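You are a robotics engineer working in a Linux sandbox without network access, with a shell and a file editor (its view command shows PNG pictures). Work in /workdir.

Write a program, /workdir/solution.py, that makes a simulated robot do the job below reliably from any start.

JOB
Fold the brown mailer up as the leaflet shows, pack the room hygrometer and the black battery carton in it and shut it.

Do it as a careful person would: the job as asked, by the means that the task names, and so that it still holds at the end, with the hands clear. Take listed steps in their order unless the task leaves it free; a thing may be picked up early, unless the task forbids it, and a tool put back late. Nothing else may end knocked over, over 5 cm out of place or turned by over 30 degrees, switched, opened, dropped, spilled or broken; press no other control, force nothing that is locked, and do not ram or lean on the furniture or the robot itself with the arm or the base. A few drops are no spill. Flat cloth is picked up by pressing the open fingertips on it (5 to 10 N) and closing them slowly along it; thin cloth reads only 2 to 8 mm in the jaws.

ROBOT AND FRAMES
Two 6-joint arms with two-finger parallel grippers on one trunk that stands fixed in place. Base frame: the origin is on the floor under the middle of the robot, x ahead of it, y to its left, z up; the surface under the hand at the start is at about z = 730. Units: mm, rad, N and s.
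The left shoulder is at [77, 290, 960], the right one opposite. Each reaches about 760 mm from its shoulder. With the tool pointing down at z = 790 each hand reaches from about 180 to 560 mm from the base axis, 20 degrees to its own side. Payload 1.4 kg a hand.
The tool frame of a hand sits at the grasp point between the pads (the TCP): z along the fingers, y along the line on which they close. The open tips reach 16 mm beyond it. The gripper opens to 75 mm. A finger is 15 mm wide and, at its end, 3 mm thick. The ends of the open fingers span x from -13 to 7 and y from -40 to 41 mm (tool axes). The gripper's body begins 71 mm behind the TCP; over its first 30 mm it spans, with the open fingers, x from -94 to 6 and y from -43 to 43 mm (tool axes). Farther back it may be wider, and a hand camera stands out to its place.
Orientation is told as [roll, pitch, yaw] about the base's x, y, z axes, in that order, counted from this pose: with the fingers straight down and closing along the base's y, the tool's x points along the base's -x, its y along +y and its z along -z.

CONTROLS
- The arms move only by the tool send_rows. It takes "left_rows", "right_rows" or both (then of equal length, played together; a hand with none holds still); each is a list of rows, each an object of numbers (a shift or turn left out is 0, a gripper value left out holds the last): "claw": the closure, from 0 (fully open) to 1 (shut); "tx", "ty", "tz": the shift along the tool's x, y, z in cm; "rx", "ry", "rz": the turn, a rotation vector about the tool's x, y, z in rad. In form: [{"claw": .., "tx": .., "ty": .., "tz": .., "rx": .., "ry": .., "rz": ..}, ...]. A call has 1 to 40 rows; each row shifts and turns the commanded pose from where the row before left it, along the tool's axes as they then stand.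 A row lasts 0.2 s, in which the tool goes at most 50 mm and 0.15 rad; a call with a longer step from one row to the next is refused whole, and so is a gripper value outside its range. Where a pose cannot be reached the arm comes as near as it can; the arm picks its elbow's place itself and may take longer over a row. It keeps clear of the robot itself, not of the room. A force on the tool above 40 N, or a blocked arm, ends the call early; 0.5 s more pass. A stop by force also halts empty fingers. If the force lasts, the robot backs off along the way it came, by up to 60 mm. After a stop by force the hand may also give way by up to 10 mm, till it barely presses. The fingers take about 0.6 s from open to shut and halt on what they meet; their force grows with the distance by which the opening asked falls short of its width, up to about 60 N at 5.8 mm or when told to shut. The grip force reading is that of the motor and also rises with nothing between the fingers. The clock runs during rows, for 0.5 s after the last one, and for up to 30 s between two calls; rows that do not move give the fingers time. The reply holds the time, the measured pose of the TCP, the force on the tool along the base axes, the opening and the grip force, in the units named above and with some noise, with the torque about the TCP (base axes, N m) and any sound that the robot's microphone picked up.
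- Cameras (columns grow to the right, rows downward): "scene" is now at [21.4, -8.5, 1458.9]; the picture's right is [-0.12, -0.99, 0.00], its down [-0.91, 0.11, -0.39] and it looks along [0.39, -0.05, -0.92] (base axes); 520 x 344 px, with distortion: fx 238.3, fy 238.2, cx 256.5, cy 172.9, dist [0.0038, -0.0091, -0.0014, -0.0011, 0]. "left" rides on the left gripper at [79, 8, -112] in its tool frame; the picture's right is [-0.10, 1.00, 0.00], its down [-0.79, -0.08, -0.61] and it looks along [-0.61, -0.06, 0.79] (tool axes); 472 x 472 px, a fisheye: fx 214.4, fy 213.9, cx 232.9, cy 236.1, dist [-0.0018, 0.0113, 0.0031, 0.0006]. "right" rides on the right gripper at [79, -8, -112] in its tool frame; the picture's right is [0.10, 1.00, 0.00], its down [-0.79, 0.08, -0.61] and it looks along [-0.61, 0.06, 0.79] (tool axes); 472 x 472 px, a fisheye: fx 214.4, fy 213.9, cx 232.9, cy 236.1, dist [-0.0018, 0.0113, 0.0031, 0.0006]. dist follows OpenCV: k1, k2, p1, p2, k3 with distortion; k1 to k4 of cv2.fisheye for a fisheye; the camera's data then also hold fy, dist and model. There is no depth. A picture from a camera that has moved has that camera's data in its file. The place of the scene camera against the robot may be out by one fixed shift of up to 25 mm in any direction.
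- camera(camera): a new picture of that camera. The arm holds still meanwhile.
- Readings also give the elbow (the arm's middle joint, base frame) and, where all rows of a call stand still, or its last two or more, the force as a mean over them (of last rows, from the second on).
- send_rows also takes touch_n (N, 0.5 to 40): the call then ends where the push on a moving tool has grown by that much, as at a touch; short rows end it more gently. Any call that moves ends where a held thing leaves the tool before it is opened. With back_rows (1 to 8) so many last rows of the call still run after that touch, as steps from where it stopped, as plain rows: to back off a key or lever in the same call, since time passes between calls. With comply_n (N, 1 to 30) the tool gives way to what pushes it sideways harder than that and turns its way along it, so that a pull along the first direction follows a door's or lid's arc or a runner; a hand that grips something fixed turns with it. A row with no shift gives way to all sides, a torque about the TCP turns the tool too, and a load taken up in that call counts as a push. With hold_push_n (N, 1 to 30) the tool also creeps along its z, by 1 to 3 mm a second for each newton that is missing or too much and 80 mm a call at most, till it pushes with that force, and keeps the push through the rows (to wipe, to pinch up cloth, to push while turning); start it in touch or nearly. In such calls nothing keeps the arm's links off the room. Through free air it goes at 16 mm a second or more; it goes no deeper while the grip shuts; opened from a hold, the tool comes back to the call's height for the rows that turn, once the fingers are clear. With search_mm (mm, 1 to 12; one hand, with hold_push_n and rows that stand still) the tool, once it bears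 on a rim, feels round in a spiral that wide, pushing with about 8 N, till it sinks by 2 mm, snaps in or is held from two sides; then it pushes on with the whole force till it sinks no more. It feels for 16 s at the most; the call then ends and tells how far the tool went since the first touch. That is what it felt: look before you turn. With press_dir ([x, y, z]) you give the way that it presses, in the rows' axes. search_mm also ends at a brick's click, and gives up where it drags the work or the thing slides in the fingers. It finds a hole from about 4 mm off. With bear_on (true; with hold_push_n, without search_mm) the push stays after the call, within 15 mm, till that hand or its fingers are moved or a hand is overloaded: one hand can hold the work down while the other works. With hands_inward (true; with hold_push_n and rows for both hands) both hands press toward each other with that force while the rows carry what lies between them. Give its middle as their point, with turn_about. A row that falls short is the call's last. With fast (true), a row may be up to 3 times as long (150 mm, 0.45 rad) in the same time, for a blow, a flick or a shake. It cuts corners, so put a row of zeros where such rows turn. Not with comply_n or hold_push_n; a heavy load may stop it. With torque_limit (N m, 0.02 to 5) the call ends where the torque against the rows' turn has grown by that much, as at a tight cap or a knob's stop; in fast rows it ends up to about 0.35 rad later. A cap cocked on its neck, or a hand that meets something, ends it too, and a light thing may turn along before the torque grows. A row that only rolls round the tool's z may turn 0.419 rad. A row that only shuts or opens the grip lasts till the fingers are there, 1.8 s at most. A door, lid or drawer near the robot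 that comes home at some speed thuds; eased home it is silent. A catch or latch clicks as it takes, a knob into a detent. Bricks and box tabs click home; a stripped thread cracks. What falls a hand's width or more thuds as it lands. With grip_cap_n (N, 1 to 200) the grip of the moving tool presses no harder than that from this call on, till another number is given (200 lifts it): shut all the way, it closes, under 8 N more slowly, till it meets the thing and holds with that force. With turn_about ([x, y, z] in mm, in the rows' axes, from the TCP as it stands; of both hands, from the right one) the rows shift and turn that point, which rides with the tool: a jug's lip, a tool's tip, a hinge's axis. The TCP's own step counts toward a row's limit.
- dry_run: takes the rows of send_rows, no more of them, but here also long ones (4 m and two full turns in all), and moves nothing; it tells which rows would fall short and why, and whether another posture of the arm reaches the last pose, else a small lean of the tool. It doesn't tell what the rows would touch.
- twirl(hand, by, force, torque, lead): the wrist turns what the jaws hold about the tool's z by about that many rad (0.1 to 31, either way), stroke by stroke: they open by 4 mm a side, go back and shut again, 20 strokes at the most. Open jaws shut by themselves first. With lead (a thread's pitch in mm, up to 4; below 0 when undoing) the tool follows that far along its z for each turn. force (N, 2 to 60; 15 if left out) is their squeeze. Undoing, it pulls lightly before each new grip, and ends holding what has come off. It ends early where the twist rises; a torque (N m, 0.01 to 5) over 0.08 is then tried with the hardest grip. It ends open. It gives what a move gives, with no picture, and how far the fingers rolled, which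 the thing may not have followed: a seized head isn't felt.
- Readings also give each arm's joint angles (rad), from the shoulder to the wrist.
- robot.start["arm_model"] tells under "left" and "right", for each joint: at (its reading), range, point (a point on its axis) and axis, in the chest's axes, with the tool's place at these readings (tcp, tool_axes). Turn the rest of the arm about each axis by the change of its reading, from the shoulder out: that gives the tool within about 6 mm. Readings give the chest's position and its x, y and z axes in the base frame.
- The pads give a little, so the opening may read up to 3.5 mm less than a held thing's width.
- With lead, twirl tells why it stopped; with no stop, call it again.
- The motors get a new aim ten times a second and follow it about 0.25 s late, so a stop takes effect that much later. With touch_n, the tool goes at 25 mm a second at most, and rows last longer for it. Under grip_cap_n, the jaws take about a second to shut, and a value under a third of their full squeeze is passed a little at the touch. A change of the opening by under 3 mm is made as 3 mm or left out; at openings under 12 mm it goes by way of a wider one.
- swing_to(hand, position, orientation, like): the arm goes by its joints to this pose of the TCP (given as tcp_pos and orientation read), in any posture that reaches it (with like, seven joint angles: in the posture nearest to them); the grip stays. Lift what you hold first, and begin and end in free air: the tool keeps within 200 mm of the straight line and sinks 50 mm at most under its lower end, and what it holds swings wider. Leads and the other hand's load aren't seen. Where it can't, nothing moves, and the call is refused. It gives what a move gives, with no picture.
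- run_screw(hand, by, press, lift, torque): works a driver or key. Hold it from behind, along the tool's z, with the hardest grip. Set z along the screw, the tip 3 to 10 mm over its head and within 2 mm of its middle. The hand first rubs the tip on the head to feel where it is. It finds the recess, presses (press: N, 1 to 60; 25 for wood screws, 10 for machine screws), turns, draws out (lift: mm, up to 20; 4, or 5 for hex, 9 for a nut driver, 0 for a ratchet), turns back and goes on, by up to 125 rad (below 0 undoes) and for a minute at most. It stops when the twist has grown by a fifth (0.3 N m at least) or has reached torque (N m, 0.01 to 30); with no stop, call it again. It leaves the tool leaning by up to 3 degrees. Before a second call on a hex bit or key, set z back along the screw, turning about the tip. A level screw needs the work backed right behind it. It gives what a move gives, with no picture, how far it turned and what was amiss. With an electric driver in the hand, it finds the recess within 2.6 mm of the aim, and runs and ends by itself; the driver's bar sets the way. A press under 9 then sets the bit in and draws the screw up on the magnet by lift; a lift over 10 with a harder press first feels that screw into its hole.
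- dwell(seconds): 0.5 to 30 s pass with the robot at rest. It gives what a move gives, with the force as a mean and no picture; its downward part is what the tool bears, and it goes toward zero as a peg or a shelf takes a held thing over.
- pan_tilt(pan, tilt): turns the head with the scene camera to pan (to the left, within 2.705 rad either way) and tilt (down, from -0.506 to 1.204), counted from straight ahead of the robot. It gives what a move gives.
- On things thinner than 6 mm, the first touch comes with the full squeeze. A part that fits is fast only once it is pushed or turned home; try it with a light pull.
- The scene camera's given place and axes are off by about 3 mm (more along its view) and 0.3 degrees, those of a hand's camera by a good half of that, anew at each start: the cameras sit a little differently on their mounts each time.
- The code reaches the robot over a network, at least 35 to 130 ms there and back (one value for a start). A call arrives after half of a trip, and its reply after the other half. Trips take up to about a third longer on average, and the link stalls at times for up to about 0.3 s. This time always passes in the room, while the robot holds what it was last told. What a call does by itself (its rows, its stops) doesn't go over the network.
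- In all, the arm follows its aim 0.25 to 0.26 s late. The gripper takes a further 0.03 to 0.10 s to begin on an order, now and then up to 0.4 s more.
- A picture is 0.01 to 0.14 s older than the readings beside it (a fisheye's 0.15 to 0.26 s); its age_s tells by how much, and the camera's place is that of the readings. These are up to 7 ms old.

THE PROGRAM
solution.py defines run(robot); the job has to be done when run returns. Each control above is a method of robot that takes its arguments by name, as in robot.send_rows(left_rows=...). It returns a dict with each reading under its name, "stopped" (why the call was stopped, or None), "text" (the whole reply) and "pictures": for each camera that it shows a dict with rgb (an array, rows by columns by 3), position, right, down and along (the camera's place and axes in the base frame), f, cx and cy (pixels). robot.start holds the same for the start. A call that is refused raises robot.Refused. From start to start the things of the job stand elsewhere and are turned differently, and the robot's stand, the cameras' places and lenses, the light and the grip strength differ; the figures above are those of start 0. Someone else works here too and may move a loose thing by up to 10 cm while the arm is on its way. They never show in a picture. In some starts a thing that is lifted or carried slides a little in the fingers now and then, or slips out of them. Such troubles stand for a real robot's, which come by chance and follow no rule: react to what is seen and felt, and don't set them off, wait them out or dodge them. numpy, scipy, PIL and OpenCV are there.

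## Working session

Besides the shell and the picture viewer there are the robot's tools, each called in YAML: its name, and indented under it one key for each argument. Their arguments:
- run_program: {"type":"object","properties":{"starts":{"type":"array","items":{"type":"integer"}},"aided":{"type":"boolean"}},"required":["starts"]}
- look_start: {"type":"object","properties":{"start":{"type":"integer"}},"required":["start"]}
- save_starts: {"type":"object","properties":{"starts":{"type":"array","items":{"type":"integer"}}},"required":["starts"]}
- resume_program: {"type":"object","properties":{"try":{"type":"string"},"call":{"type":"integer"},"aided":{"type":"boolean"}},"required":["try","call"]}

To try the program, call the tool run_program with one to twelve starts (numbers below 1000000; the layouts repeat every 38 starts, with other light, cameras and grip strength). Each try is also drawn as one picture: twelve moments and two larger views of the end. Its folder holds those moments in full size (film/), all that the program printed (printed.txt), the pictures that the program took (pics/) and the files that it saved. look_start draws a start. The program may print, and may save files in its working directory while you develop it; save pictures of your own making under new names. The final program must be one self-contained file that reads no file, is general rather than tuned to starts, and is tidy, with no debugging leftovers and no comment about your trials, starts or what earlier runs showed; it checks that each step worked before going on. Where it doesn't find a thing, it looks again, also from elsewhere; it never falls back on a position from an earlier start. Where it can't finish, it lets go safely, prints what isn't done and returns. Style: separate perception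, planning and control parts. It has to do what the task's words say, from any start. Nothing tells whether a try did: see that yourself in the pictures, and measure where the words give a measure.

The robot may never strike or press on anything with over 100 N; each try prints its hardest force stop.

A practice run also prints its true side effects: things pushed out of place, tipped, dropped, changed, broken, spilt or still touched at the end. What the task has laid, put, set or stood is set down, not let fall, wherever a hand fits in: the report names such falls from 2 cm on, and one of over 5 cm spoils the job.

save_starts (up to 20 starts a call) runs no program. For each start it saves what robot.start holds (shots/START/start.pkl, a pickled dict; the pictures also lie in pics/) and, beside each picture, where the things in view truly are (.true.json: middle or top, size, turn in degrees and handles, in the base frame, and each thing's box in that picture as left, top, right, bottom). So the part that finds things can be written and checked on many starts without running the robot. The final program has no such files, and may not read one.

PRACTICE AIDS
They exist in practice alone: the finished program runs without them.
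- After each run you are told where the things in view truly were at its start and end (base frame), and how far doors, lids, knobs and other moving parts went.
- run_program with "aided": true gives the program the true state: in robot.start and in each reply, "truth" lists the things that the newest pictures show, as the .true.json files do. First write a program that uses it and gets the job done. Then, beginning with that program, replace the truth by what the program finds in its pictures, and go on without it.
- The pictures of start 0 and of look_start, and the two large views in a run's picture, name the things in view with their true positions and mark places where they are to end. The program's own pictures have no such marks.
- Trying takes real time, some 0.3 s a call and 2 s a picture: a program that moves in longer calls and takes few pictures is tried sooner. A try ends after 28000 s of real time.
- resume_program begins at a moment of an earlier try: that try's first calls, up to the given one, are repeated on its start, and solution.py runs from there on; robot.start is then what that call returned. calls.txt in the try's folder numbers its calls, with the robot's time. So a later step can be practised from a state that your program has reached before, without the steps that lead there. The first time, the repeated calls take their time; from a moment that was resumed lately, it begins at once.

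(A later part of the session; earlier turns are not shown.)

```bash
cd /workdir; sed -n 331,574p src/f_steps.py; cat src/g_job.py
```

```text
    for _ in range(3):
        if abs(rig.where(hand)[0][2] - low[2]) > 1:
            rig.follow(hand, Key(), rest=2)
    grip(rig, hand, thickest=7)
    rig.move(hand, Key(force=-8 * UP))
    let_go(rig, holder)
    rig.belief.expect(4, F=UPRIGHT, B=UPRIGHT)
    look_along(rig, holder, [{}, {"B": 70}, {"B": 48}, {"F": 78}])
    if min(rig.belief.folds["F"], rig.belief.folds["B"]) < 83:
        raise Trouble("the walls slipped in the grip")


def roll_wall(rig, hand):
    """Rolls a side wall over the ears while the other hand holds the box down."""
    holder = OTHER[hand]
    reach_under(rig, hand, 215, -8, roll_key(hand, 0).axes)
    level = Key(*rig.aim(holder), rig.force(holder))
    rig.move(holder, tilted(rig, holder, -3, 10))
    for angles in ((20, 40, 60), (80, 100, 120), (140, 155, 170), (185, 200), (215, 230), (245, 260)):
        rig.move(hand, *(roll_key(hand, angle) for angle in angles))
        rig.belief.expect(5, **rolled_folds(hand, angles[-1]))
    rig.move(holder, level)


def seat_wall(rig, hand):
    """Squeezes the rolled wall flat and presses it down until its tabs click into the bottom."""
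    clicks = rig.clicks
    rig.move(hand, Key(at(hand, 100, -8, 18), wall_grip(hand).axes, NO_FORCE, 28, TIP, rows=2))
    for _ in range(3):
        for _ in range(4):
            rig.move(hand, Key(force=NO_FORCE), Key(gap=22, rows=2), wall_grip(hand, z=18), Key(gap=0, rows=2), rest=4, grip_cap_n=200)
            if rig.gap(hand) < 10.5:
                break
        rig.move(hand, Key(rig.where(hand)[0]), rest=3, grip_cap_n=7)
        if rig.squeeze(hand) > 20:
            rig.move(hand, Key(gap=14, rows=2), Key(gap=0), rest=5, grip_cap_n=9)
        for force in (8, 14, 19):
            if rig.clicks == clicks:
                rig.move(hand, Key(force=-force * UP), rest=3)
        if rig.clicks > clicks:
            rig.belief.expect(3, **{hand[0] + "o": 90, hand[0] + "t": 82, hand[0] + "i": 98})
            return
    raise Trouble(f"the {hand} wall did not click in")


def hold_wall(rig, hand):
    key = wall_grip(hand)
    rig.approach(hand, hover(key.p - 95 * key.axes[:, 2], key.axes))
    rig.trim(hand, Key(key.p, gap=36), Key(gap=0, rows=3), rest=3, grip_cap_n=200)
    grip(rig, hand, 5, 12)
    rig.move(hand, Key(force=-8 * UP))


def leave_wall(rig, hand):
    rig.move(hand, Key(force=NO_FORCE), Key(gap=40, rows=4), wall_grip(hand, z=110), Key(gap=OPEN), rest=2, grip_cap_n=200)
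    rig.belief.disturb(3, 1)
    rig.see(hand)


def spot_item(rig, name, item, near=None, floor=0.0):
    """Looks for an item with a camera, on the whole table or near a spot (x, y, yaw)."""
    height, picture = floor + item.size[2], rig.picture(name)
    if near is None:
        corner, cell, shape = (*WHOLE_TABLE[0][:2], height), *WHOLE_TABLE[1:]
    else:
        corner, cell, shape = (*(near[:2] - 150), height), 2, (150, 150)
    top = rig.top_view(name, picture, corner, cell, shape)
    spot = item.find(top, range(-180, 180, 10))
    return spot if spot is None else item.find(top, spot[2] + np.arange(-8, 9, 2))


def find_item(rig, item):
    """Looks for an item from the head, then from the hands over the box and the table."""
    for pan in (0, 0.3, -0.3):
        rig.robot.pan_tilt(pan=pan, tilt=1.1)
        spot = spot_item(rig, "scene", item)
        if spot is not None:
            return spot
    for y in (rig.belief.place[1], 230, -230, 400, -400):
        hand = "left" if y > 0 else "right"
        overlook(rig, hand, 300, y)
        spot = spot_item(rig, hand, item, vec(400, y, 0))
        rig.park(hand)
        if spot is not None:
            return spot
    raise Trouble(f"the {item.name} was not found")


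def in_box_frame(belief, spot):
    return vec(*(belief.axes.T @ (vec(*spot[:2], TABLE_Z) - belief.origin))[:2], spot[2] - belief.place[2])


def pick(rig, hand, item, spot):
    """Picks an item up from a spot on the table. Returns the hand's outward lean."""
    target = in_box_frame(rig.belief, spot)
    spin, out, width = grasp_choice(rig.belief, hand, item, target)

    def above(height):
        return hover(vec(*target[:2], height), grasp_axes(hand, target[2] + spin, out))

    for height in (90, 40, 40, 40):
        rig.move(hand, above(height))
        rig.trim(hand)
        seen = spot_item(rig, hand, item, spot)
        if seen is None or norm((seen - spot)[:2]) > 30 or abs(wrapped(seen[2] - spot[2])) > 30:
            raise Trouble(f"the {item.name} is not where it was")
        spot, target = seen, in_box_frame(rig.belief, seen)
        if height < 50 and norm((rig.where(hand)[0] - target)[:2]) < 7:
            break
    rig.move(hand, above(30), Key(above(2).p, pace=10), Key(force=-4 * UP), rest=2)
    floor = vec(*target[:2], rig.where(hand)[0][2])
    if floor[2] > 12:
        raise Trouble(f"a finger came down on the {item.name}")
    rig.move(hand, Key(floor + 2 * UP, force=NO_FORCE))
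    rig.move(hand, Key(gap=0), rest=6, grip_cap_n=12)
    rig.laden = hand
    rig.move(hand, Key(floor + 35 * UP, pace=10), carrying=True)
    if abs(rig.gap(hand) - width) > 6:
        raise Trouble(f"the {item.name} was missed")
    return out


def put_in(rig, hand, out):
    """Carries the held item low over the table, lifts it over the side wall and sets it down."""
    above, p = set_down_key(hand, out, 84), rig.aim(hand)[0]
    p = p + rig.belief.axes.T @ X * max(0, 320 - (rig.belief.origin + rig.belief.axes @ p)[0])
    rig.move(hand, Key(p), Key(p, above.axes, swing=True), Key(at(hand, 200, above.p[1], 35)),
             Key(at(hand, 175, above.p[1], 84)), carrying=True)
    rig.look(hand)
    rig.trim(hand, above, carrying=True)
    set_down(rig, hand, above.p)
    rig.move(hand, set_down_key(hand, out, 90), Key(gap=OPEN), grip_cap_n=200)


def set_down(rig, hand, above):
    """Lowers the held item till it stands, then loosens the jaws."""
    floor = above * vec(1, 1, 0)
    rig.move(hand, Key(floor + 20 * UP), Key(floor + 4 * UP, pace=8), Key(force=-4 * UP), rest=2, carrying=True)
    rig.move(hand, Key(rig.where(hand)[0], force=NO_FORCE), Key(gap=rig.gap(hand) + 12, rows=3), rest=2)
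    rig.laden = None


def nudge(rig, hand, item, spot):
    """Slides an item that lies in the box away from the walls, under the shut fingertips."""
    start = vec(*np.clip(spot[:2], (-80, -42), (80, 42)), CARD + item.size[2])
    way, axes = (set_down_key(hand, 0, 0).p - vec(*spot[:2], 0)) * vec(1, 1, 0), sided(hand, 90, 5)
    rig.approach(hand, hover(start + 75 * UP, axes))
    rig.trim(hand, Key(gap=0, rows=3), Key(start + 8 * UP), Key(start, pace=4), Key(force=-4 * UP),
             Key(start + way, force=2 * unit(way) - 4 * UP, pace=5), rest=3)
    rig.move(hand, Key(force=NO_FORCE), Key(start + way + 75 * UP), Key(gap=OPEN))


def hold_lid(rig, hand):
    key = lid_grip(hand, rig.belief.folds)
    rig.approach(hand, hover(key.p - 105 * key.axes[:, 2], key.axes))
    rig.trim(hand, lid_grip(hand, rig.belief.folds), Key(gap=0, rows=4), rest=2, grip_cap_n=200)
    grip(rig, hand)
    rig.move(hand, Key(force=-10 * UP))


def fold_wing(rig, hand):
    """Folds a wing right onto the lid, which the other hand holds; it springs back to square."""
    name = hand[0] + "w"
    first = min(rig.belief.folds[name], 90) - 25
    start = wing_key(hand, rig.belief.folds, first)
    rig.approach(hand, hover(start.p - 70 * start.axes[:, 2], start.axes))
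    folds = rig.belief.folds
    rig.trim(hand, Key(gap=0, rows=3), wing_key(hand, folds, first))
    rig.move(hand, *(wing_key(hand, folds, angle, 5) for angle in np.linspace(first + 25, 170, 10)),
             wing_key(hand, folds, 170, 7), rest=2)
    rig.move(hand, *(wing_key(hand, folds, angle) for angle in (140, 115, 90, 65)), Key(at(hand, 150, 10, 210)),
             Key(gap=OPEN, rows=2))
    rig.belief.disturb(3, 2)
    rig.belief.expect(3, L=folds["L"] + 2)
    return measure(rig, hand, name, 92, 0)


def hold_wing(rig, hand):
    rig.approach(hand, wing_hover(hand, rig.belief.folds), wing_hover(hand, rig.belief.folds, 110))
    rig.trim(hand, Key(wing_grip(hand, rig.belief.folds).p, gap=40), Key(gap=0, rows=4), rest=2, grip_cap_n=200)
    grip(rig, hand)
    rig.move(hand, Key(force=-8 * UP))


def leave_wing(rig, hand):
    folds = rig.belief.folds
    rig.move(hand, Key(force=NO_FORCE), Key(gap=40, rows=3), Key(wing_hover(hand, folds).p), Key(wing_hover(hand, folds, 150).p))
    rig.park(hand)


def lid_angle(belief):
    return belief.folds["L"] + belief.folds["B"] - 90


def crease_tuck(rig, hand):
    """Takes the tuck flap by its faces and bends it forward, while the other hand holds the box."""
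    def key(tuck, gap=0.0):
        return crease_key(hand, lid_angle(rig.belief), tuck, gap)

    first = rig.belief.folds["T"]
    start = key(first, OPEN)
    rig.approach(hand, hover(start.p - 45 * start.axes[:, 2], start.axes, start.tip))
    rig.trim(hand, key(first, 40), key(first, 20), key(first, 10), key(first), rest=3, grip_cap_n=200)
    grip(rig, hand)
    keys = [crease_key(hand, -2, tuck) for tuck in range(int(first) + 6, 96, 6)]
    keys = [key for key in keys if rig.reaches(hand, key)]
    rig.move(hand, *keys, rest=3)
    rig.move(hand, *keys[:5:-1])
    let_go(rig, hand)
    rig.belief.expect(3, L=1)
    rig.belief.expect(8, T=42)


def wedge_tuck(rig, hand):
    """Presses the tuck flap under with one fingertip till the other finger backs the lid."""
    def landing(height):
        key = wedge_key(hand, lid_angle(rig.belief), rig.belief.folds["T"], 0, OPEN)
        return hover(key.p + height * UP, key.axes, key.tip)

    rig.approach(hand, landing(30), Key(rig.aim(hand)[0] + 45 * UP))
    lid, first = lid_angle(rig.belief), rig.belief.folds["T"]
    rig.trim(hand, Key(landing(0).p, pace=10))
    for share in (0.1, 0.2, 0.35, 0.5, 0.65, 0.8, 0.9, 1):
        tuck = first + share * (120 - first)
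        rig.follow(hand, wedge_key(hand, lid + 5 * min(1, 4 * share), tuck, -12 * share,
                                   np.interp(tuck, (70, 120), (30, 0)), np.interp(share, (0, 0.3), (0, 3))))
    rig.follow(hand, wedge_key(hand, lid + 5, 120, -12, 0, 3), rest=3)
    rig.belief.expect(5, L=lid + 5, T=117)


def close_lid(rig, hand):
    """Swings the wedged lid down till the tuck flap is behind the front wall, then presses it home."""
    rig.arms[hand].bias *= 0.4
    rig.move(hand, *(wedge_key(hand, lid, 120, lid - 26, 0, 2) for lid in (13, 20, 27, 34, 41, 48, 55, 62, 68, 74)), rest=2)
    axes, gap = rig.aim(hand)[1], rig.gap(hand)
    p = rig.aim(hand, finger(axes, gap, UP))[0]
    rig.move(hand, *(Key(p, about(X, lean) @ sided(hand, 90, 25), -3 * UP, gap + wider, finger(axes, gap + wider, UP), rows=2)
                     for lean, wider in ((42, 0), (35, 0), (28, 3), (21, 7), (14, 14), (8, 24))))
    rig.move(hand, Key(p * vec(1, 1, 0) - 4 * Y + 68 * UP, force=-5 * UP, pace=5), rest=2)
    rig.move(hand, Key(force=-12 * UP), rest=3)
    rig.move(hand, Key(force=NO_FORCE), Key(vec(p[0], p[1], 150), gap=OPEN), rest=3)
    rig.belief.disturb(10, 3)
    rig.belief.expect(5, T=90)
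    return measure(rig, hand, "L", 90, 75, 55, 35)
from f_steps import *

# ============================================================================================
# The job: its stages, their checks and the way back from trouble
# ============================================================================================


class Job:
    def __init__(self, rig):
        self.rig, self.done = rig, []
        self.first_hand, self.wall_hand = "left", None

    @property
    def folds(self):
        return self.rig.belief.folds

    def better_place(self, needs, slack=5.0):
        """Where the box should go for the next step; None if it lies well enough."""
        table, belief = self.rig.table(), self.rig.belief
        cost, place = needs.best_place(table, belief)
        return place if needs.cost_here(table, belief) > cost + slack else None

    def shift(self, needs, *holders):
        for _ in range(3):
            place = self.better_place(needs)
            if place is None:
                return
            if len(holders) == 1:
                self.rig.park(OTHER[holders[0]])
            carry(self.rig, holders, place)

    def survey(self):
        rig = self.rig
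        rig.park(*SIDE)
        for tilt in (1.1, 0.95, 1.2):
            rig.robot.pan_tilt(pan=0, tilt=tilt)
            rig.overview = rig.picture("scene")
            guesses = blank_guesses(rig.top_view("scene", rig.overview, *WHOLE_TABLE))
            rig.belief.move_to(guesses[0], 25, 4)
            if rig.look("scene", picture=rig.overview, places=guesses):
                rig.first_place = rig.belief.place
                return
        raise Trouble("the mailer was not found")

    def raise_front(self):
        rig = self.rig
        costs = {hand: pinch_needs(hand).best_place(rig.table(), rig.belief)[0] for hand in SIDE}
        hand = self.first_hand = min(costs, key=costs.get)
        for _ in range(6):
            for _ in range(5):
                place = self.better_place(pinch_needs(hand))
                if place is None:
                    break
                drag(rig, stroke_toward(rig.table(), rig.belief.place, place))
            rig.park(OTHER[hand])
            if pinch_front(rig, hand) > 55:
                return
        raise Trouble("the front wall does not stay up")

    def set_front(self):
        if self.folds["F"] < 55:
            self.raise_front()
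        if not any(press_front(self.rig, self.first_hand) > least for least in (77, 75, 72)):
            raise Trouble("the front wall does not stay up")

    def fold_ears(self, hand, last):
        rig, holder = self.rig, OTHER[hand]
        rig.park(hand)
        hold_front(rig, holder)
        self.shift(ear_needs(hand), holder)
        for name, fold in (("fe", fold_front_ear), ("be", fold_back_ear)):
            if not any(self.folds[hand[0] + name] > 78 or fold(rig, hand) > 78 for _ in range(3)):
                raise Trouble("an ear does not stay folded")
        self.shift(raise_needs() if last else ear_needs(holder), holder)
        leave_front(rig, holder)

    def first_ears(self):
        self.fold_ears(OTHER[self.first_hand], False)

    def second_ears(self):
        self.fold_ears(self.first_hand, True)

    def first_wall(self):
        rig, hand = self.rig, OTHER[self.first_hand]
        rig.park(OTHER[hand])
        hold_back_ear(rig, hand)
        turn_back(rig, hand)
        while self.folds["B"] < self.folds["F"] - 3:
            hand = OTHER[hand]
            hold_back_ear(rig, hand)
            self.shift(roll_needs(), hand, OTHER[hand])
            let_go(rig, OTHER[hand])
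            turn_back(rig, hand)
        clamp_ears(rig, OTHER[hand])
        roll_wall(rig, hand)
        seat_wall(rig, hand)
        self.wall_hand = hand
        leave_wall(rig, hand)
        let_go(rig, OTHER[hand], 100)

    def second_wall(self):
        rig, hand = self.rig, OTHER[self.wall_hand]
        hold_wall(rig, self.wall_hand)
        self.shift(roll_needs(), self.wall_hand)
        roll_wall(rig, hand)
        seat_wall(rig, hand)
        leave_wall(rig, hand)
        self.shift(shut_needs(), self.wall_hand)
        leave_wall(rig, self.wall_hand)

    def pack(self, item):
        rig = self.rig
        rig.park(*SIDE)
        spot = find_item(rig, item)
        target = in_box_frame(rig.belief, spot)
        hand = "left" if target[0] < 0 else "right"
        if abs(target[0]) > HALF_LENGTH or abs(target[1]) > HALF_WIDTH:
            put_in(rig, hand, pick(rig, hand, item, spot))
        else:
            rig.move(hand, hover(set_down_key(hand, 10, 90).p, set_down_key(hand, 10, 90).axes))
        for _ in range(4):
            rig.see(hand)
            spot = spot_item(rig, hand, item, rig.belief.place, CARD)
            target = None if spot is None else in_box_frame(rig.belief, spot)
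            if spot is None or abs(target[0]) > HALF_LENGTH or abs(target[1]) > HALF_WIDTH:
                break
            if lies_inside(item, target):
                return
            nudge(rig, hand, item, target)
        raise Trouble(f"the {item.name} does not lie in the box")

    def pack_hygrometer(self):
        self.pack(HYGROMETER)

    def pack_carton(self):
        self.pack(CARTON)

    def fold_wings(self):
        rig = self.rig
        rig.park(*SIDE)
        for hand in ("right", "left"):
            hold_lid(rig, OTHER[hand])
            if not any(self.folds[hand[0] + "w"] > 80 or fold_wing(rig, hand) > 80 for _ in range(3)):
                raise Trouble("a wing does not stay folded")
            let_go(rig, OTHER[hand], 80)
            rig.park("left")

    def shut(self):
        rig = self.rig
        hold_wing(rig, "left")
        crease_tuck(rig, "right")
        wedge_tuck(rig, "right")
        leave_wing(rig, "left")
        if close_lid(rig, "right") < 85:
            raise Trouble("the lid does not stay shut")
        rig.park(*SIDE)

    STAGES = [
        (survey, "finding the mailer", []),
        (raise_front, "raising the front wall", ["F"]),
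        (set_front, "setting the front wall upright", ["F"]),
        (first_ears, "folding the ears of one side", ["F", "lfe", "lbe", "rfe", "rbe"]),
        (second_ears, "folding the ears of the other side", ["F", "lfe", "lbe", "rfe", "rbe"]),
        (first_wall, "rolling one side wall", ["B", "lo", "ro"]),
        (second_wall, "rolling the other side wall", ["lo", "ro"]),
        (pack_hygrometer, "packing the hygrometer", ["L"]),
        (pack_carton, "packing the battery carton", ["L"]),
        (fold_wings, "folding the lid's wings", ["L", "lw", "rw"]),
        (shut, "shutting the lid", ["L", "T"]),
    ]

    def attempt(self, stage, title, unsure):
        """Runs a stage; after trouble the hands draw back and it starts again from what is then seen."""
        for again in range(4):
            try:
                if again and unsure:
                    take_stock(self.rig, unsure)
                stage(self)
                return True
            except (Trouble, self.rig.robot.Refused) as trouble:
                self.report(f"Trouble in {title}: {trouble}")
            for hand in sorted(SIDE, key=lambda hand: self.rig.gap(hand) < 12 and self.rig.squeeze(hand) > 20):
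                withdraw(self.rig, hand)
        return False

    report = staticmethod(print)

    def run(self):
        for stage, title, unsure in self.STAGES:
            if title not in self.done:
                if not self.attempt(stage, title, unsure):
                    break
                self.done.append(title)
        undone = [title for _, title, _ in self.STAGES if title not in self.done]
        self.report("Not done: " + "; ".join(undone) if undone else "The mailer is folded, packed and shut.")


def run(robot):
    Job(Rig(robot)).run()
```

```bash
cd /workdir; cat src/dev.py; cat dev/full.py; ls dev; ls runs | tail
```

```text
"""development hooks: logging against the truth, marks, offline check"""
import os,sys,glob,pickle,traceback,time
from g_job import *
import g_job,f_steps,e_control,b_fit
sys.path.insert(0,'/workdir/dev');import coll
OFF=bool(os.environ.get('OFF'))
K=Key
np.set_printoptions(precision=1,suppress=True,linewidth=200)
SHORT={'front wall':'F','back wall':'B','lid':'L','tuck flap':'T'}
for a,b in (('left','l'),('right','r')):
    SHORT.update({a+' front ear':b+'fe',a+' back ear':b+'be',a+' outer wall':b+'o',a+' wall top':b+'t',a+' inner wall':b+'i',a+' lid wing':b+'w'})
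KNOWN='time_s,left_tcp_pos,left_orientation,left_force,left_mean force,left_wrist_torque,left_finger_gap,left_finger_force,left_joint angles,left_elbow,chest position,chest axes'.split(',')+['head pan, tilt']
def f3(v): return ','.join(str(int(round(x))) for x in v)
def say(*a): print(*a) if OFF else print(*a,file=open('log.txt','a'))
def site():
    fr=[f for f in traceback.extract_stack() if os.path.basename(f.filename) in('f_steps.py','g_job.py','solution.py','x.py')]
    return f'{fr[-1].name[:11]}:{fr[-1].lineno}' if fr else ''
def draw(view,x,scale=2):
    folds=folds_of(x);ev=Evidence(view,x,folds,2);cam=view.placed(x);R,t=panel_frames(folds)
    im=cv2.resize(view.rgb[...,::-1],None,fx=scale,fy=scale,interpolation=cv2.INTER_CUBIC)
    for i,f,rr in zip(ev.strokes,ev.flat,ev.likeness):
        uv=(cam.project(np.array([f-STROKE_HALF[i]*.4,f+STROKE_HALF[i]*.4])@R[STROKE_PANEL[i]].T+t[STROKE_PANEL[i]])+.5)*scale-.5;v=rr[3:6].max()
        cv2.line(im,*(tuple(np.round(a*16).astype(int)) for a in uv),(255,0,0) if v==UNSEEN else (0,200,0) if v>.4 else (0,0,255),1,cv2.LINE_AA,4)
    return im
def hand_points(gap):
    P=[];L=[]
    for z in (-71,-86,-101,-130,-160):
        for a in np.arange(16)*np.pi/8:
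            c,n=np.cos(a),np.sin(a);m=max(abs(c),abs(n))**(.6 if z>-110 else 0);P.append((-44+(50 if z>-110 else 38)*c/m,(43 if z>-110 else 38)*n/m,z));L.append('body')
    for x in np.linspace(-85,0,5):
        for y in (-25,0,25): P.append((x,y,-71));L.append('body')
    for t in np.linspace(0,1,7): P.append((-10+t*95,0,-150+t*30));L.append('cam')
    for d in np.array(np.meshgrid(*[(-13,13)]*3)).reshape(3,-1).T: P.append(vec(88,0,-120)+d);L.append('cam')
    for z in (16,0,-20,-32,-45,-58):
        for x in np.linspace(6,max(-5+(z-16)*1.0,-85),5):
            for sg in(-1,1):
                for th in (0,min(3+.23*(16-z),44-gap/2) ): P.append((x,sg*(gap/2+th),z));L.append('fin')
    return np.array(P,float),np.array(L)
OUT={n:np.array(PANELS[n][1],np.float32) for n in NAMES}
def clearance(p,R,gap,folds,fingers):
    P,L=hand_points(gap)
    if not fingers: P,L=P[L!='fin'],L[L!='fin']
    W=p+P@R.T;T,S=panel_frames(folds);best=(W[:,2].min(),L[W[:,2].argmin()],'table')
    for k,n in enumerate(NAMES):
        loc=(W-S[k])@T[k]
        for i in np.flatnonzero(np.abs(loc[:,2])<12):
            d=np.hypot(max(0,-cv2.pointPolygonTest(OUT[n],(float(loc[i,0]),float(loc[i,1])),True)),loc[i,2])-1.4
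            if d<best[0]: best=(d,L[i],n)
    return best
def arm_clearance(rig,hand,q,folds):
    P=chain(hand,q)[2];shift=rig.belief.true_pose(hand,q)[0]-chain(hand,q)[0];C=np.r_[np.linspace(P[2],P[3],8),np.linspace(P[3],P[4],3)]+shift
    W=(C-rig.belief.origin)@rig.belief.axes;T,S=panel_frames(folds);best=(99,'','')
    for k,n in enumerate(NAMES):
        loc=(W-S[k])@T[k]
        for i in np.flatnonzero(np.abs(loc[:,2])<70):
            best=min(best,(np.hypot(max(0,-cv2.pointPolygonTest(OUT[n],(float(loc[i,0]),float(loc[i,1])),True)),loc[i,2])-40,'arm',n))
    return best
class Proxy:
    """counts calls and keeps the truth"""
    def __init__(s,robot,rig): s.robot,s.rig,s.start,s.Refused=robot,rig,robot.start,getattr(robot,'Refused',Exception)
    def __getattr__(s,name):
        def call(**kw):
            s.rig.n+=1;r=getattr(s.robot,name)(**kw);s.rig.truth(r);return r
        return call
FITS=[]
_init=Fit.__init__
def _spy(self,view,*a): _init(self,view,*a);FITS.append((self,view))
Fit.__init__=_spy
class Dev(Rig):
    def __init__(s,robot):
        s.n=0;s.ang={};s.things={};s.shown={};s.tb=None;s.at='';s.hands=[];s.clear=vec(99,99,99);s.truth(robot.start);Rig.__init__(s,Proxy(robot,s))
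    def truth(s,r):
        got=r.get('truth') or []
        for t in got:
            s.things[t['name']]=t
            if t['name']=='brown mailer': s.tb=t
            elif 'now' in t and t['name'].startswith('brown'): s.ang[SHORT[t['name'][13:]]]=t['now']
        names={SHORT.get(t['name'][13:]):t for t in got if 'now' in t}
        for e,w in (('fe','F'),('be','B')):
            for k in ('l'+e,'r'+e):
                if w not in names and k in names and abs(names[k]['now']-90)<12 and 'axis' in names[k]: s.ang[w]=round(deg(np.arctan2(abs(names[k]['axis'][2]),np.hypot(*names[k]['axis'][:2]))),1)
    def state(s):
        if not s.tb: return ''
        b=s.belief.axes.T@(np.array(s.tb['centre'])-s.belief.origin);new={k:round(v) for k,v in s.ang.items()}
        o=f" box{f3(b)},y{wrapped(s.tb['yaw']-deg(s.belief.mean[2])):.0f}"+(f",t{s.tb['tilt']} " if s.tb['tilt'] else ' ')+' '.join(f'{k}={v}' for k,v in sorted(new.items()) if abs(v-s.shown.get(k,0))>1)
        s.shown.update({k:v for k,v in new.items() if abs(v-s.shown.get(k,0))>1})
        for name,t in s.things.items():
            if not name.startswith(('brown','goal')) and 'centre' in t:
                c=np.array([*t['centre'],t.get('yaw',0)],float);old=s.shown.setdefault(name,c)
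                if norm(c[:3]-old[:3])>4 or abs(wrapped(c[3]-old[3]))>4:
                    s.shown[name]=c;o+=f" [{name[-6:]} {f3(s.belief.axes.T@(c[:3]-s.belief.origin))},y{wrapped(c[3]-s.belief.place[2]):.0f}"+(f",t{t['tilt']}]" if t.get('tilt') else ']')
        return o
    def play(s,keys,**kw):
        s.clear=vec(999,999,999);s.pan=(99,'','');lead=Arm.lead;swing=any(k[-1].swing for k in keys.values())
        def spy(arm,*a):
            o=lead(arm,*a);qc={h:A.loaded+A.drift*joint_play(chain(h,A.wanted)[2]) for h,A in s.arms.items()}
            s.clear=np.minimum(s.clear,[coll.dbody(arm.hand,qc[arm.hand]),coll.darm(qc['left'],qc['right']),100*joint_margin(qc[arm.hand])])
            if OFF and os.environ.get('PC'): s.pan=min(s.pan,clearance(*s.in_box(arm.hand,a[0],np.zeros(3)),arm.gap,s.belief.folds,swing),arm_clearance(s,arm.hand,a[0],s.belief.folds))
            return o
        Arm.lead=spy
        try: Rig.play(s,keys,**kw)
        finally: Arm.lead=lead
    def send(s,rows,options):
        if OFF:
            s.n+=1;s.clicks+=1
            for h,A in s.arms.items(): A.q=A.wanted;s.reply[h+'_finger_gap']=max(A.gap,3)
            if min(s.clear*vec(1,1,2))<float(os.environ.get('CL',5)): say(site(),'clear',f3(s.clear),*(f3(s.where(h)[0]) for h in rows))
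            if s.pan[0]<float(os.environ.get('PC',6)): say(site(),'PANEL',round(s.pan[0]),*s.pan[1:],*(f3(s.where(h)[0]) for h in rows))
            return
        s.hands=list(rows);s.at=site();return Rig.send(s,rows,options)
    def read(s,r):
        Rig.read(s,r);o=f'{s.n} {s.at}'
        with open('joints.pkl','ab') as f:
            for h in s.hands: A=s.arms[h];pickle.dump((s.n,s.at,h,A.wanted,A.loaded,A.drift,A.q,A.force,r[h+'_force'],solve_joints(h,*A.command)),f)
        note=[l[:400 if "reach" in l else 60] for l in r['text'].split('\n') if not (l.split(':')[0].replace('right','left') in KNOWN or 'joints allow' in l or 'stops so far' in l)]
        for h in s.hands:
            (p,R),(p1,R1)=s.where(h),s.aim(h);a=deg(rotvec_of(R@R1.T))
            o+=f" {h[0]} {f3(p)} e{f3(p-p1)}"+(f" r{f3(a)}" if norm(a)>3 else '')+f" F{f3(s.belief.axes.T@r[h+'_force'])} g{r[h+'_finger_gap']:.0f}"+(f"/{r[h+'_finger_force']:.0f}" if r[h+'_finger_force']>2 else '')
        say(o+s.state(),f'CLEAR {f3(s.clear)}' if min(s.clear)<3 else '',note or '')
    def picture(s,name):
        if OFF: return s.robot.start['pictures'][name]
        picture=Rig.picture(s,name)
        pickle.dump(dict(name=name,pic=picture,at=site(),reply={k:v for k,v in s.reply.items() if k!='pictures'},belief=s.belief,arms=s.arms,ang=s.ang,tb=s.tb,things=s.things),open(f'pic{s.n:03d}{name[0]}.pkl','wb'));return picture
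    def look(s,name,guesses=({},),picture=None,places=None):
        if OFF:
            if places: s.belief.mean[:3]=*s.tb['centre'][:2],rad(s.tb['yaw'])
            return True
        sd=np.sqrt(np.diag(s.belief.covariance))[s.belief.FOLD];FITS.clear();t=time.process_time();ok=Rig.look(s,name,guesses,picture,places);f=s.belief.folds
        fit,view=max(FITS,key=lambda p:p[0].score())
        say(f"{s.n} LOOK {name[0]} q{fit.quality:.2f}{'' if ok else ' BAD'} c{fit.cost:.0f} n{len(fit.found)}"+(f" s{f3([p[0].score() for p in FITS[:5]])}" if len(FITS)>1 else '')+(f" tip {f3(s.where(name)[0])}" if name in SIDE else f' at {f3(s.belief.place)}')+s.state(),*(f'{k}~{f[k]:.0f}({s.ang.get(k,0):.0f})' for k,d in zip(FOLDS,sd) if d>4.5 or abs(f[k]-s.ang.get(k,f[k]))>4))
        cv2.imwrite(f'fit{s.n:03d}{name[0]}.jpg',draw(view,fit.x))
        return ok
def mark(job,tag):
    rig=job.rig
    if OFF: return say('==',tag,f3(rig.belief.place)) if os.environ.get('V') else None
    robot,reply=rig.robot,rig.reply;rig.robot=None;rig.reply={k:v for k,v in reply.items() if k!='pictures'}
    pickle.dump(job,open(f'state{rig.n}.pkl','wb'));rig.robot,rig.reply=robot,reply;say('== mark',rig.n,tag,f3(rig.belief.place),f"t{reply['time_s']:.0f}")
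JOB=[]
def done_until(job,name): job.done=[t for _,t,_ in Job.STAGES[:[f.__name__ for f,_,_ in Job.STAGES].index(name)]]
def report(text):
    e=sys.exc_info()[1];say('!!',text[:200],[f'{f.name}:{f.lineno}' for f in traceback.extract_tb(e.__traceback__)[1:] if 'dev.py' not in f.filename][:4] if e else '')
Job.report=staticmethod(report)
def load(robot,run,n,start=None):
    job=pickle.load(open(glob.glob(f'/workdir/runs/{run:03d}_start{"*" if start is None else start}/state{n}.pkl')[0],'rb'));job.rig.robot=Proxy(robot,job.rig);JOB[:]=[job];return job
def new(robot):
    job=Job(Dev(robot));JOB[:]=[job];return job
def marked(f,name):
    def g(*a,**k):
        mark(JOB[0],name);return f(*a,**k)
    g.__name__=name;return g
Job.STAGES=[(marked(f,f.__name__),t,u) for f,t,u in Job.STAGES]
for name in 'pinch_front press_front wedge_tuck clamp_ears roll_wall seat_wall crease_tuck close_lid fold_wing put_in'.split(): setattr(g_job,name,marked(getattr(g_job,name),'  '+name))
_spot=f_steps.spot_item
def spot(rig,name,item,near=None,floor=0.0):
    t=rig.things.get(item.name)
    if OFF: return vec(*t['centre'][:2],t['yaw']) if not floor else vec(*(rig.belief.origin+rig.belief.axes@at(name,40,-7,0))[:2],rig.belief.place[2]+90)
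    p=_spot(rig,name,item,near,floor)
    say(f"{rig.n} SPOT {name[0]} {item.name[-6:]}",*(['none'] if p is None else [f3(p),f"off {f3(p[:2]-t['centre'][:2])},y{wrapped(p[2]-t['yaw'],180):.0f}" if t else '']));return p
f_steps.spot_item=g_job.spot_item=spot
_best=Needs.best_place
def best(self,table,belief):
    cost,place=_best(self,table,belief)
    if not OFF or os.environ.get('V') or cost>25: say(f'   {site()} place {f3(place)} cost {self.table_cost(table,place):.0f}+{self.reach_cost(belief,place):.0f} here {f3(belief.place)} {self.table_cost(table,belief.place):.0f}+{self.reach_cost(belief,belief.place):.0f} edge {table.edge:.0f}')
    return cost,place
Needs.best_place=best
def guard(f):
    def run(robot):
        try: f(robot);say('END',JOB[0].rig.n,' '.join(f'{k}={v:.0f}' for k,v in JOB[0].rig.ang.items()))
        except Exception as e: say('EXC',repr(e)[:200],[f'{f.name}:{f.lineno}' for f in traceback.extract_tb(e.__traceback__)[1:] if 'dev.py' not in f.filename])
    return run
import sys; sys.path.insert(0,'/workdir/src')
from dev import *
@guard
def run(robot):
    new(robot).run()
__pycache__
build.py
cam.py
coll.npy
coll.py
ed.py
err28.pkl
err29.pkl
feas.py
fitc.py
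fitk.py
full.py
h0.py
h1.py
h2.py
h3.py
kin.py
kin0.py
last.sh
lg.py
mont.py
off.py
off.sh
probe.pkl
reach.py
st3.py
steps.py
t1.py
t10.py
t11.py
t12.py
t13.py
t14.py
t1g.py
t2.py
t20.py
t21.py
t22.py
t23.py
t24.py
t25.py
t26.py
t3.py
t4.py
t5.py
t6.py
t7.py
t8.py
t9.py
top.py
vis.py
080_start2
080_start24
080_start27
080_start5
080_start9
081_start27
082_start16
082_start2
082_start24
082_start27
```

```bash
cd /workdir; cat src/b_fit.py
```

```text
from a_geometry import *

# ============================================================================================
# Perception: cameras, fitting the folded blank to a picture, the belief
# ============================================================================================


class Camera:
    def __init__(self, picture):
        self.position = vec(*picture["position"])
        u, _, vt = np.linalg.svd(np.c_[picture["right"], picture["down"], picture["along"]])
        self.axes = u @ vt
        self.focal, self.centre = vec(picture["f"], picture["fy"]), vec(picture["cx"], picture["cy"])
        self.dist, self.fisheye = vec(*picture["dist"]), picture["model"] == "fisheye"

    def project(self, points):
        local, k = (points - self.position) @ self.axes, self.dist
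        if self.fisheye:
            r = np.hypot(local[..., 0], local[..., 1]) + 1e-9
            t = np.arctan2(r, local[..., 2])
            gain = t * np.polyval([*k[::-1], 1], t * t) / r
            return local[..., :2] * gain[..., None] * self.focal + self.centre
        x, y = (local[..., i] / np.maximum(local[..., 2], 1e-3) for i in (0, 1))
        r2 = np.minimum(x * x + y * y, 4)
        gain = np.polyval([k[4], k[1], k[0], 1], r2)
        return np.stack([x * gain + 2 * k[2] * x * y + k[3] * (r2 + 2 * x * x),
                         y * gain + 2 * k[3] * x * y + k[2] * (r2 + 2 * y * y)], -1) * self.focal + self.centre


def sample(image, pixels):
    maps = [pixels[..., k].reshape(len(pixels), -1).astype(np.float32) for k in (0, 1)]
    return cv2.remap(image, *maps, cv2.INTER_LINEAR).reshape(pixels.shape[:-1] + image.shape[2:])


def grid(origin, row_step, column_step, rows, columns):
    return origin + np.arange(rows)[:, None, None] * row_step + np.arange(columns)[:, None] * column_step


def mount_offset(picture, tcp, axes):
    """How far a hand camera sits off its stated place (tool axes), told by the open fingertips."""
    camera, grey, cell = Camera(picture), picture["rgb"].astype(np.float32).mean(2), 0.25
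    ends, faces = [], []
    for side in (-1, 1):
        patch = sample(grey, camera.project(grid(tcp + axes @ vec(18, 27 * side, 16), -cell * axes[:, 0],
                                                 cell * side * axes[:, 1], 90, 90)))
        dark, light = np.percentile(patch, 4), np.median(patch[:, :12])
        finger = patch < (dark + light) / 2
        if light < 2 * dark or finger[:8].any() or finger[:, :8].any() or not finger[-1].any():
            return None
        top = finger.any(1).argmax()
        ends.append(18 - cell * top)
        faces.append(side * (27 + cell * finger[top + 8:top + 24].argmax(1).mean()))
    eye = axes.T @ (camera.position - tcp)
    seen = vec(np.mean(ends), np.mean(faces), 16)
    offset = vec(TIP_SEEN_X, 0, 16) - eye - (seen - eye) * TIP_SEEN_GAP / (faces[1] - faces[0])
    return offset if norm(offset) < 9 else None


TIP_SEEN_X, TIP_SEEN_GAP = 6.0, 76.0


class View:
    """A picture made ready for edge search. The camera's pose is corrected about the pivot."""

    def __init__(self, picture, pivot=None, offset=0.0):
        self.camera, self.rgb = Camera(picture), picture["rgb"]
        self.position, self.axes = self.camera.position + offset, self.camera.axes
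        self.pivot = self.position if pivot is None else pivot
        rgb = self.rgb.astype(np.float32)
        grey, soft = rgb[..., :2].mean(2), cv2.GaussianBlur(rgb, (0, 0), 1)
        self.shade = np.log(grey + 2)
        warmth, level = np.log((soft[..., 0] + 4) / (soft[..., 2] + 4)), np.percentile(grey[grey > 15], 75)
        brown = np.percentile(warmth[grey > 0.7 * level], 75)
        usable = (soft[..., 0] > 0.27 * level) & (warmth > brown - np.where(soft[..., 0] > 0.5 * level, 0.22, 0.1))
        self.usable = cv2.erode(usable.astype(np.uint8), np.ones((3, 3), np.uint8)).astype(np.float32)

    def placed(self, x):
        """The camera in the box frame. x: the box's x, y and yaw, the camera's shift and turn."""
        box, error = turn(x[2] * UP), turn(x[6:9])
        self.camera.axes = box.T @ error @ self.axes
        self.camera.position = box.T @ (self.pivot + error @ (self.position - self.pivot) + x[3:6]
                                        - vec(x[0], x[1], TABLE_Z))
        return self.camera


CUT, CREASE, DOUBLE_CREASE = range(3)


def strokes_of_blank(length=22):
    """Short pieces of the outline and the creases: panel, kind, middle, half chord, outward normal."""
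    strokes = []

    def add(panel, kind, a, b, trim):
        a, b = vec(*a, 0), vec(*b, 0)
        way, size = (b - a) / norm(b - a), norm(b - a) - 2 * trim
        count = max(1, round(size / length)) if size > 11 else 0
        for k in range(count):
            strokes.append((INDEX[panel], kind, a + way * (trim + size * (k + 0.5) / count),
                            way * size / count / 2, np.cross(way, UP)))

    hinges = [(vec(*PANELS[name][1][-1], 0), vec(*PANELS[name][1][0], 0)) for name in FOLDS]
    for name in FOLDS:
        outline = PANELS[name][1]
        if name[1:] == "t":
            add(name, DOUBLE_CREASE, *(vec(*outline[k]) * vec(1.02, 1) for k in (-1, 0)), 4)
        elif name[1:] != "i":
            add(name, CREASE, outline[-1], outline[0], 4)
        for a, b in zip(outline, outline[1:]):
            middle = (vec(*a, 0) + vec(*b, 0)) / 2
            if not any(norm(middle - p) + norm(middle - q) < norm(p - q) + 1e-6 for p, q in hinges):
                add(name, CUT, a, b, 1.5)
    return [np.array(column) for column in zip(*strokes)]


STROKE_PANEL, STROKE_KIND, STROKE_MIDDLE, STROKE_HALF, STROKE_OUT = strokes_of_blank()
MASK_ORIGIN = vec(260, 170)
PANEL_MASKS = np.array([cv2.fillPoly(np.zeros((520, 520), np.uint8),
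                                     [np.int32(np.round((outline + MASK_ORIGIN) * 16))], 1, shift=4)
                        for _, outline in PANELS.values()], bool)
PIXEL_STEP, UNSEEN, GOOD_FIT = 0.5, 0.25, 0.33


def panel_hits(turns, shifts, eye, points):
    """For each panel and point: how far past the point the ray from the eye meets it, or nan."""
    eyes, distance = np.einsum("kji,kj->ki", turns, eye - shifts), norm(points - eye, axis=1)
    rays = np.einsum("kji,nj->kni", turns, (points - eye) / distance[:, None])
    run = -eyes[:, 2:] / np.where(np.abs(rays[..., 2]) < 1e-6, 1e-6, rays[..., 2])
    cell = np.clip(np.round(eyes[:, None, :2] + run[..., None] * rays[..., :2] + MASK_ORIGIN), 0, 519).astype(int)
    met = PANEL_MASKS[np.arange(len(turns))[:, None], cell[..., 1], cell[..., 0]] & (run > 0)
    return np.where(met, run - distance, np.nan)


def dot(a, b):
    return (a * b).sum(-1)


def unit(a):
    return a / (norm(a, axis=-1, keepdims=True) + 1e-9)


class Evidence:
    """The strokes that a camera should see and, for each offset across a stroke in the picture,
    how much the picture looks like that stroke there (0 to 1, UNSEEN where it is covered)."""

    def __init__(self, view, x, folds, reach):
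        camera = view.placed(x)
        turns, shifts = panel_frames(folds)

        def folded(flat):
            return np.einsum("nij,nj->ni", turns[STROKE_PANEL], flat)

        half, normal = folded(STROKE_HALF), turns[STROKE_PANEL, :, 2]
        ray = unit(folded(STROKE_MIDDLE) + shifts[STROKE_PANEL] - camera.position)
        across = unit(np.cross(ray, half))
        across *= np.sign(dot(across, folded(STROKE_OUT)) + 1e-9)[:, None]
        facing, cut = -dot(ray, normal), STROKE_KIND == CUT
        bent = np.array([folds.get(name, 0.0) for name in NAMES])[STROKE_PANEL] > 25
        flat = STROKE_MIDDLE + np.sign(np.where(cut, dot(across, normal), facing))[:, None] * UP * CARD / 2
        middle = folded(flat) + shifts[STROKE_PANEL]

        probes = np.r_[middle - 0.8 * half, middle + 0.8 * half, middle + 4 * across]
        hits = panel_hits(turns, shifts, camera.position, probes).reshape(len(turns), 3, -1)
        hits[STROKE_PANEL, :, np.arange(len(middle))] = np.nan
        hidden = (hits[:, :2] < -np.where(cut, 2.5, 5)).any((0, 1))
        on_table = cut & np.isnan(hits[:, 2]).all(0)

        pixels = camera.project(middle[:, None] + half[:, None] * np.linspace(-0.9, 0.9, 7)[:, None])
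        chord = pixels[:, -1] - pixels[:, 0]
        normals = unit(chord[:, ::-1] * vec(-1, 1))
        scale = dot(camera.project(middle + across) - pixels[:, 3], normals)
        normals *= np.sign(scale)[:, None]
        inside = ((pixels > 2) & (pixels < vec(*view.shade.shape[::-1]) - 3)).all((1, 2))
        plain = cut | (np.abs(facing) > 0.25) & ~(bent & ((facing < 0) | (STROKE_KIND == DOUBLE_CREASE)))
        k = np.flatnonzero(~hidden & inside & plain & (norm(chord, axis=1) > 3))

        pad = 16
        offsets = np.arange(-reach / PIXEL_STEP - pad, reach / PIXEL_STEP + pad + 0.1) * PIXEL_STEP
        likeness, clear = np.zeros((0, len(offsets))), np.zeros((0, len(offsets)), bool)
        if len(k):
            at = pixels[k, None] + normals[k, None, None] * offsets[:, None, None]
            width = np.abs(scale * facing)[k] * np.where(STROKE_KIND[k] == DOUBLE_CREASE, 8, 3.5)
            likeness = self.rate(sample(view.shade, at).mean(2), width, on_table[k], (~cut & ~bent)[k])
            clear = ~maximum_filter1d(sample(view.usable, at).min(2) < 0.5, 9, axis=1)
        keep = clear[:, pad:-pad].mean(1) > 0.3
        self.likeness = np.where(clear, likeness, UNSEEN)[keep, pad:-pad]
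        k = k[keep]
        self.strokes, self.flat, self.normals = k, flat[k], normals[k]
        self.weights = np.sqrt(np.minimum(norm(chord[k], axis=1) / 14, 1))

    @staticmethod
    def rate(profiles, width, on_table, flat_crease):
        """Card on the table is a step to lighter, a flat crease a dark band, the rest any edge."""
        def neighbours(blur, apart):
            smooth, n = gaussian_filter1d(profiles, blur / PIXEL_STEP, axis=1), int(apart / PIXEL_STEP)
            return np.roll(smooth, n, 1), smooth, np.roll(smooth, -n, 1)

        before, _, after = neighbours(0.6, 1.5)
        step = after - before
        before, here, after = neighbours(0.6, 2)
        line = np.minimum(before, after) - here
        band = np.zeros_like(profiles)
        for size, apart in enumerate((2, 3, 5, 8)):
            before, here, after = neighbours(0.35 * apart, apart)
            rows = np.digitize(width, (2.4, 3.9, 6.3)) == size
            band[rows] = ((before + after) / 2 - here - 0.3 * np.abs(before - after))[rows]
        return np.select([on_table[:, None], flat_crease[:, None]],
                         [np.tanh(np.maximum(step, -0.3 * step) / 0.16), np.tanh(np.maximum(band, 0) / 0.05)],
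                         0.8 * np.tanh(np.maximum(np.abs(step), 1.5 * line) / 0.12))

    def pixels(self, view, x, folds):
        turns, shifts = panel_frames(folds)
        panel = STROKE_PANEL[self.strokes]
        return view.placed(x).project(np.einsum("nij,nj->ni", turns[panel], self.flat) + shifts[panel])

    def at(self, offsets, likeness=None):
        likeness = self.likeness if likeness is None else likeness
        last = likeness.shape[1] - 1
        columns = np.clip(np.round(offsets / PIXEL_STEP + last / 2), 0, last).astype(int)
        return likeness[np.arange(len(likeness)), columns]


def folds_of(x):
    return dict(zip(FOLDS, x[9:]))


class Fit:
    """The most likely box pose (3), camera error (6) and fold angles for a picture and a prior."""

    def __init__(self, view, mean, covariance):
        root, rng = np.linalg.cholesky(covariance), np.random.default_rng(0)
        z = np.zeros(len(mean))
        self.x, self.covariance, self.quality, self.cost = mean, covariance, 0.0, 0.0
        self.panels, self.found, self.weights = np.zeros(0, int), np.zeros(0), np.zeros(0)
        evidence = Evidence(view, mean, folds_of(mean), 8)
        if len(evidence.strokes) < 6:
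            return
        doubt = np.percentile(norm(self.slopes(view, evidence, mean, root), axis=1), 90)
        for reach in [r for r in (32, 16) if 3.5 * doubt > r * 0.6] + [8, 4]:
            x = mean + root @ z
            evidence = Evidence(view, x, folds_of(x), reach)
            if len(evidence.strokes) < 6:
                return
            slopes = self.slopes(view, evidence, x, root)
            step, information = self.refine(evidence, slopes, z, self.search(evidence, slopes, z, reach, rng))
            z = z + step
        found = evidence.at(slopes @ step)
        seen = found != UNSEEN
        self.panels, self.found, self.weights = STROKE_PANEL[evidence.strokes[seen]], found[seen], evidence.weights[seen]
        self.x, self.covariance = mean + root @ z, root @ np.linalg.inv(information) @ root.T
        self.quality, self.cost = self.support(*NAMES), z @ z / 2

    def support(self, *names):
        """How well the picture shows these panels' edges where the fit has them."""
        rows = np.isin(self.panels, [INDEX[name] for name in names])
        return float(self.found[rows] @ self.weights[rows] / (self.weights[rows].sum() + 1))

    def score(self):
        return 3 * (self.found - 0.4) @ self.weights - self.cost

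    @staticmethod
    def slopes(view, evidence, x, root):
        """Pixels across each stroke for a standard deviation of each of the prior's components."""
        here = evidence.pixels(view, x, folds_of(x))
        moved = [evidence.pixels(view, x + 0.02 * e, folds_of(x + 0.02 * e)) for e in root.T]
        return dot(np.array(moved) - here, evidence.normals).T / 0.02

    @staticmethod
    def search(evidence, slopes, z, reach, rng):
        """Cross-entropy search on ever less blurred evidence."""
        size, step = len(z), np.zeros(len(z))
        spread = np.linalg.inv(np.eye(size) + slopes.T @ slopes * 48 / len(slopes) / reach**2)
        for _ in range(16):
            blur = max(0.35 * np.sqrt(np.median(dot(slopes @ spread, slopes))), 0.3) / PIXEL_STEP
            likeness = gaussian_filter1d(maximum_filter1d(evidence.likeness, 2 * int(blur) + 1, axis=1), 0.7 * blur, axis=1)
            likeness[:, [0, -1]] = UNSEEN / 2
            tries = step + rng.standard_normal((1200, size)) @ np.linalg.cholesky(spread + 1e-9 * np.eye(size)).T
            scores = 3 * evidence.at(tries @ slopes.T, likeness) @ evidence.weights - dot(z + tries, z + tries) / 2
            best = tries[np.argsort(-scores)[:100]]
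            spread = 0.3 * spread + 0.7 * (best - step).T @ (best - step) / len(best)
            step = best.mean(0)
        return step

    @staticmethod
    def refine(evidence, slopes, z, step):
        """Weighted least squares toward the nearest peak of each stroke's evidence."""
        likeness = np.where(evidence.likeness == UNSEEN, 0, evidence.likeness)
        offsets = (np.arange(likeness.shape[1]) - likeness.shape[1] // 2) * PIXEL_STEP
        for width in (1.5, 1.2, 1, 1):
            pull = likeness**3 * np.exp(-0.5 * ((offsets - (slopes @ step)[:, None]) / width) ** 2) + 1e-9
            weights = evidence.weights * np.minimum(4 * pull.max(1), 1)
            information = np.eye(len(z)) + slopes.T @ (slopes * weights[:, None])
            step = np.linalg.solve(information, slopes.T @ (weights * (pull @ offsets) / pull.sum(1)) - z)
        return step, information


class Belief:
    """A Kalman filter over the box's pose, its folds and the errors of the arms and the scene camera.
    An arm's error is six joint offsets, a shift in base axes and a shift in tool axes."""

    BOX, FOLD = np.arange(3), np.arange(3, 3 + len(FOLDS))
    ERROR = {"left": FOLD[-1] + 1 + np.arange(12), "right": FOLD[-1] + 13 + np.arange(12),
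             "scene": FOLD[-1] + 25 + np.arange(6)}

    def __init__(self):
        arm = [*rad([1.2, 1.5, 1.5, 3.5, 2.5, 2.5]), 14, 14, 14, 1.5, 1.5, 1.5]
        self.covariance = np.diag(np.square([1, 1, 0.01, *[0.2] * len(FOLDS), *arm, *arm, 12, 12, 12, *rad([0.3] * 3)]))
        self.mean = np.zeros(len(self.covariance))
        self.residue = {hand: np.zeros(6) for hand in SIDE}
        self.mount = dict.fromkeys(SIDE)
        for hand, side in SIDE.items():
            tip_error = np.zeros((3, len(self.mean)))
            q = solve_joints(hand, vec(340, 200 * side, 880), TOOL_DOWN)
            tip_error[:, self.ERROR[hand]] = self.error_basis(hand, q)[:3]
            shared = self.covariance @ tip_error.T
            self.covariance -= shared @ np.linalg.solve(tip_error @ shared + 40 * np.eye(3), shared.T)

    @staticmethod
    def error_basis(hand, q):
        p, axes, points, joints = chain(hand, q)
        return np.block([[np.cross(joints, p - points).T, np.eye(3), axes], [joints.T, np.zeros((3, 6))]])

    def arm_error(self, hand, q):
        return self.error_basis(hand, q) @ self.mean[self.ERROR[hand]] + self.residue[hand]

    def true_pose(self, hand, q):
        (p, axes), error = chain(hand, q)[:2], self.arm_error(hand, q)
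        return p + error[:3], turn(error[3:]) @ axes

    def joints_for(self, hand, p, axes, near):
        q = near
        for _ in range(3):
            error = self.arm_error(hand, q)
            q = solve_joints(hand, p - error[:3], turn(-error[3:]) @ axes)
            if q is None:
                break
        return q

    @property
    def origin(self):
        return vec(self.mean[0], self.mean[1], TABLE_Z)

    @property
    def axes(self):
        return turn(self.mean[2] * UP)

    @property
    def place(self):
        return vec(self.mean[0], self.mean[1], wrapped(deg(self.mean[2]) + 90) - 90)

    @property
    def folds(self):
        return dict(zip(FOLDS, self.mean[self.FOLD]))

    def forget(self, index, value, doubt):
        self.covariance[index, :] = self.covariance[:, index] = 0
        self.mean[index], self.covariance[index, index] = value, np.square(doubt)

    def expect(self, doubt, **folds):
        for name, angle in folds.items():
            self.forget(self.FOLD[FOLDS.index(name)], angle, doubt)

    def move_to(self, place, shift, spin):
        """The box has been moved to this place, give or take so many mm and degrees."""
        self.mean[self.BOX] = place[0], place[1], rad(place[2])
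        self.disturb(shift, spin)

    def disturb(self, shift, spin):
        """The box may have moved by about so many mm and degrees."""
        self.covariance[self.BOX, self.BOX] += np.square([shift, shift, rad(spin)])

    def prior(self, name, q, noise):
        """The fit's parameters as a linear map of the state, and their covariance."""
        rows = np.zeros((9 + len(FOLDS), len(self.mean)))
        rows[np.arange(3), self.BOX] = rows[9 + np.arange(len(FOLDS)), self.FOLD] = 1
        rows[3:9, self.ERROR[name]] = np.eye(6) if name == "scene" else self.error_basis(name, q)
        own = np.square([0.2, 0.2, 0.001, *[1.2 * noise] * 3, *[rad(0.5) * noise] * 3, *[0.3] * len(FOLDS)])
        return rows, rows @ self.covariance @ rows.T + np.diag(own)

    def update(self, name, view, q, noise, guesses, places):
        """Takes in the best fit to a view over these guesses, and returns it if it is good enough."""
        rows, covariance = self.prior(name, q, noise)
        fits = []
        for place in places:
            for guess in guesses:
                mean = self.mean.copy()
                mean[self.BOX] = place[0], place[1], rad(place[2])
                mean[[self.FOLD[FOLDS.index(fold)] for fold in guess]] = list(guess.values())
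                fits.append((Fit(view, rows @ mean, covariance), mean))
        fit, mean = max(fits, key=lambda pair: pair[0].score())
        if fit.quality < GOOD_FIT:
            return None
        gain = self.covariance @ rows.T @ np.linalg.inv(covariance)
        self.mean = mean + gain @ (fit.x - rows @ mean)
        self.covariance = self.covariance + gain @ (fit.covariance - covariance) @ gain.T
        if name in SIDE:
            self.residue[name] = (fit.x - rows @ self.mean)[3:9]
        return fit
```

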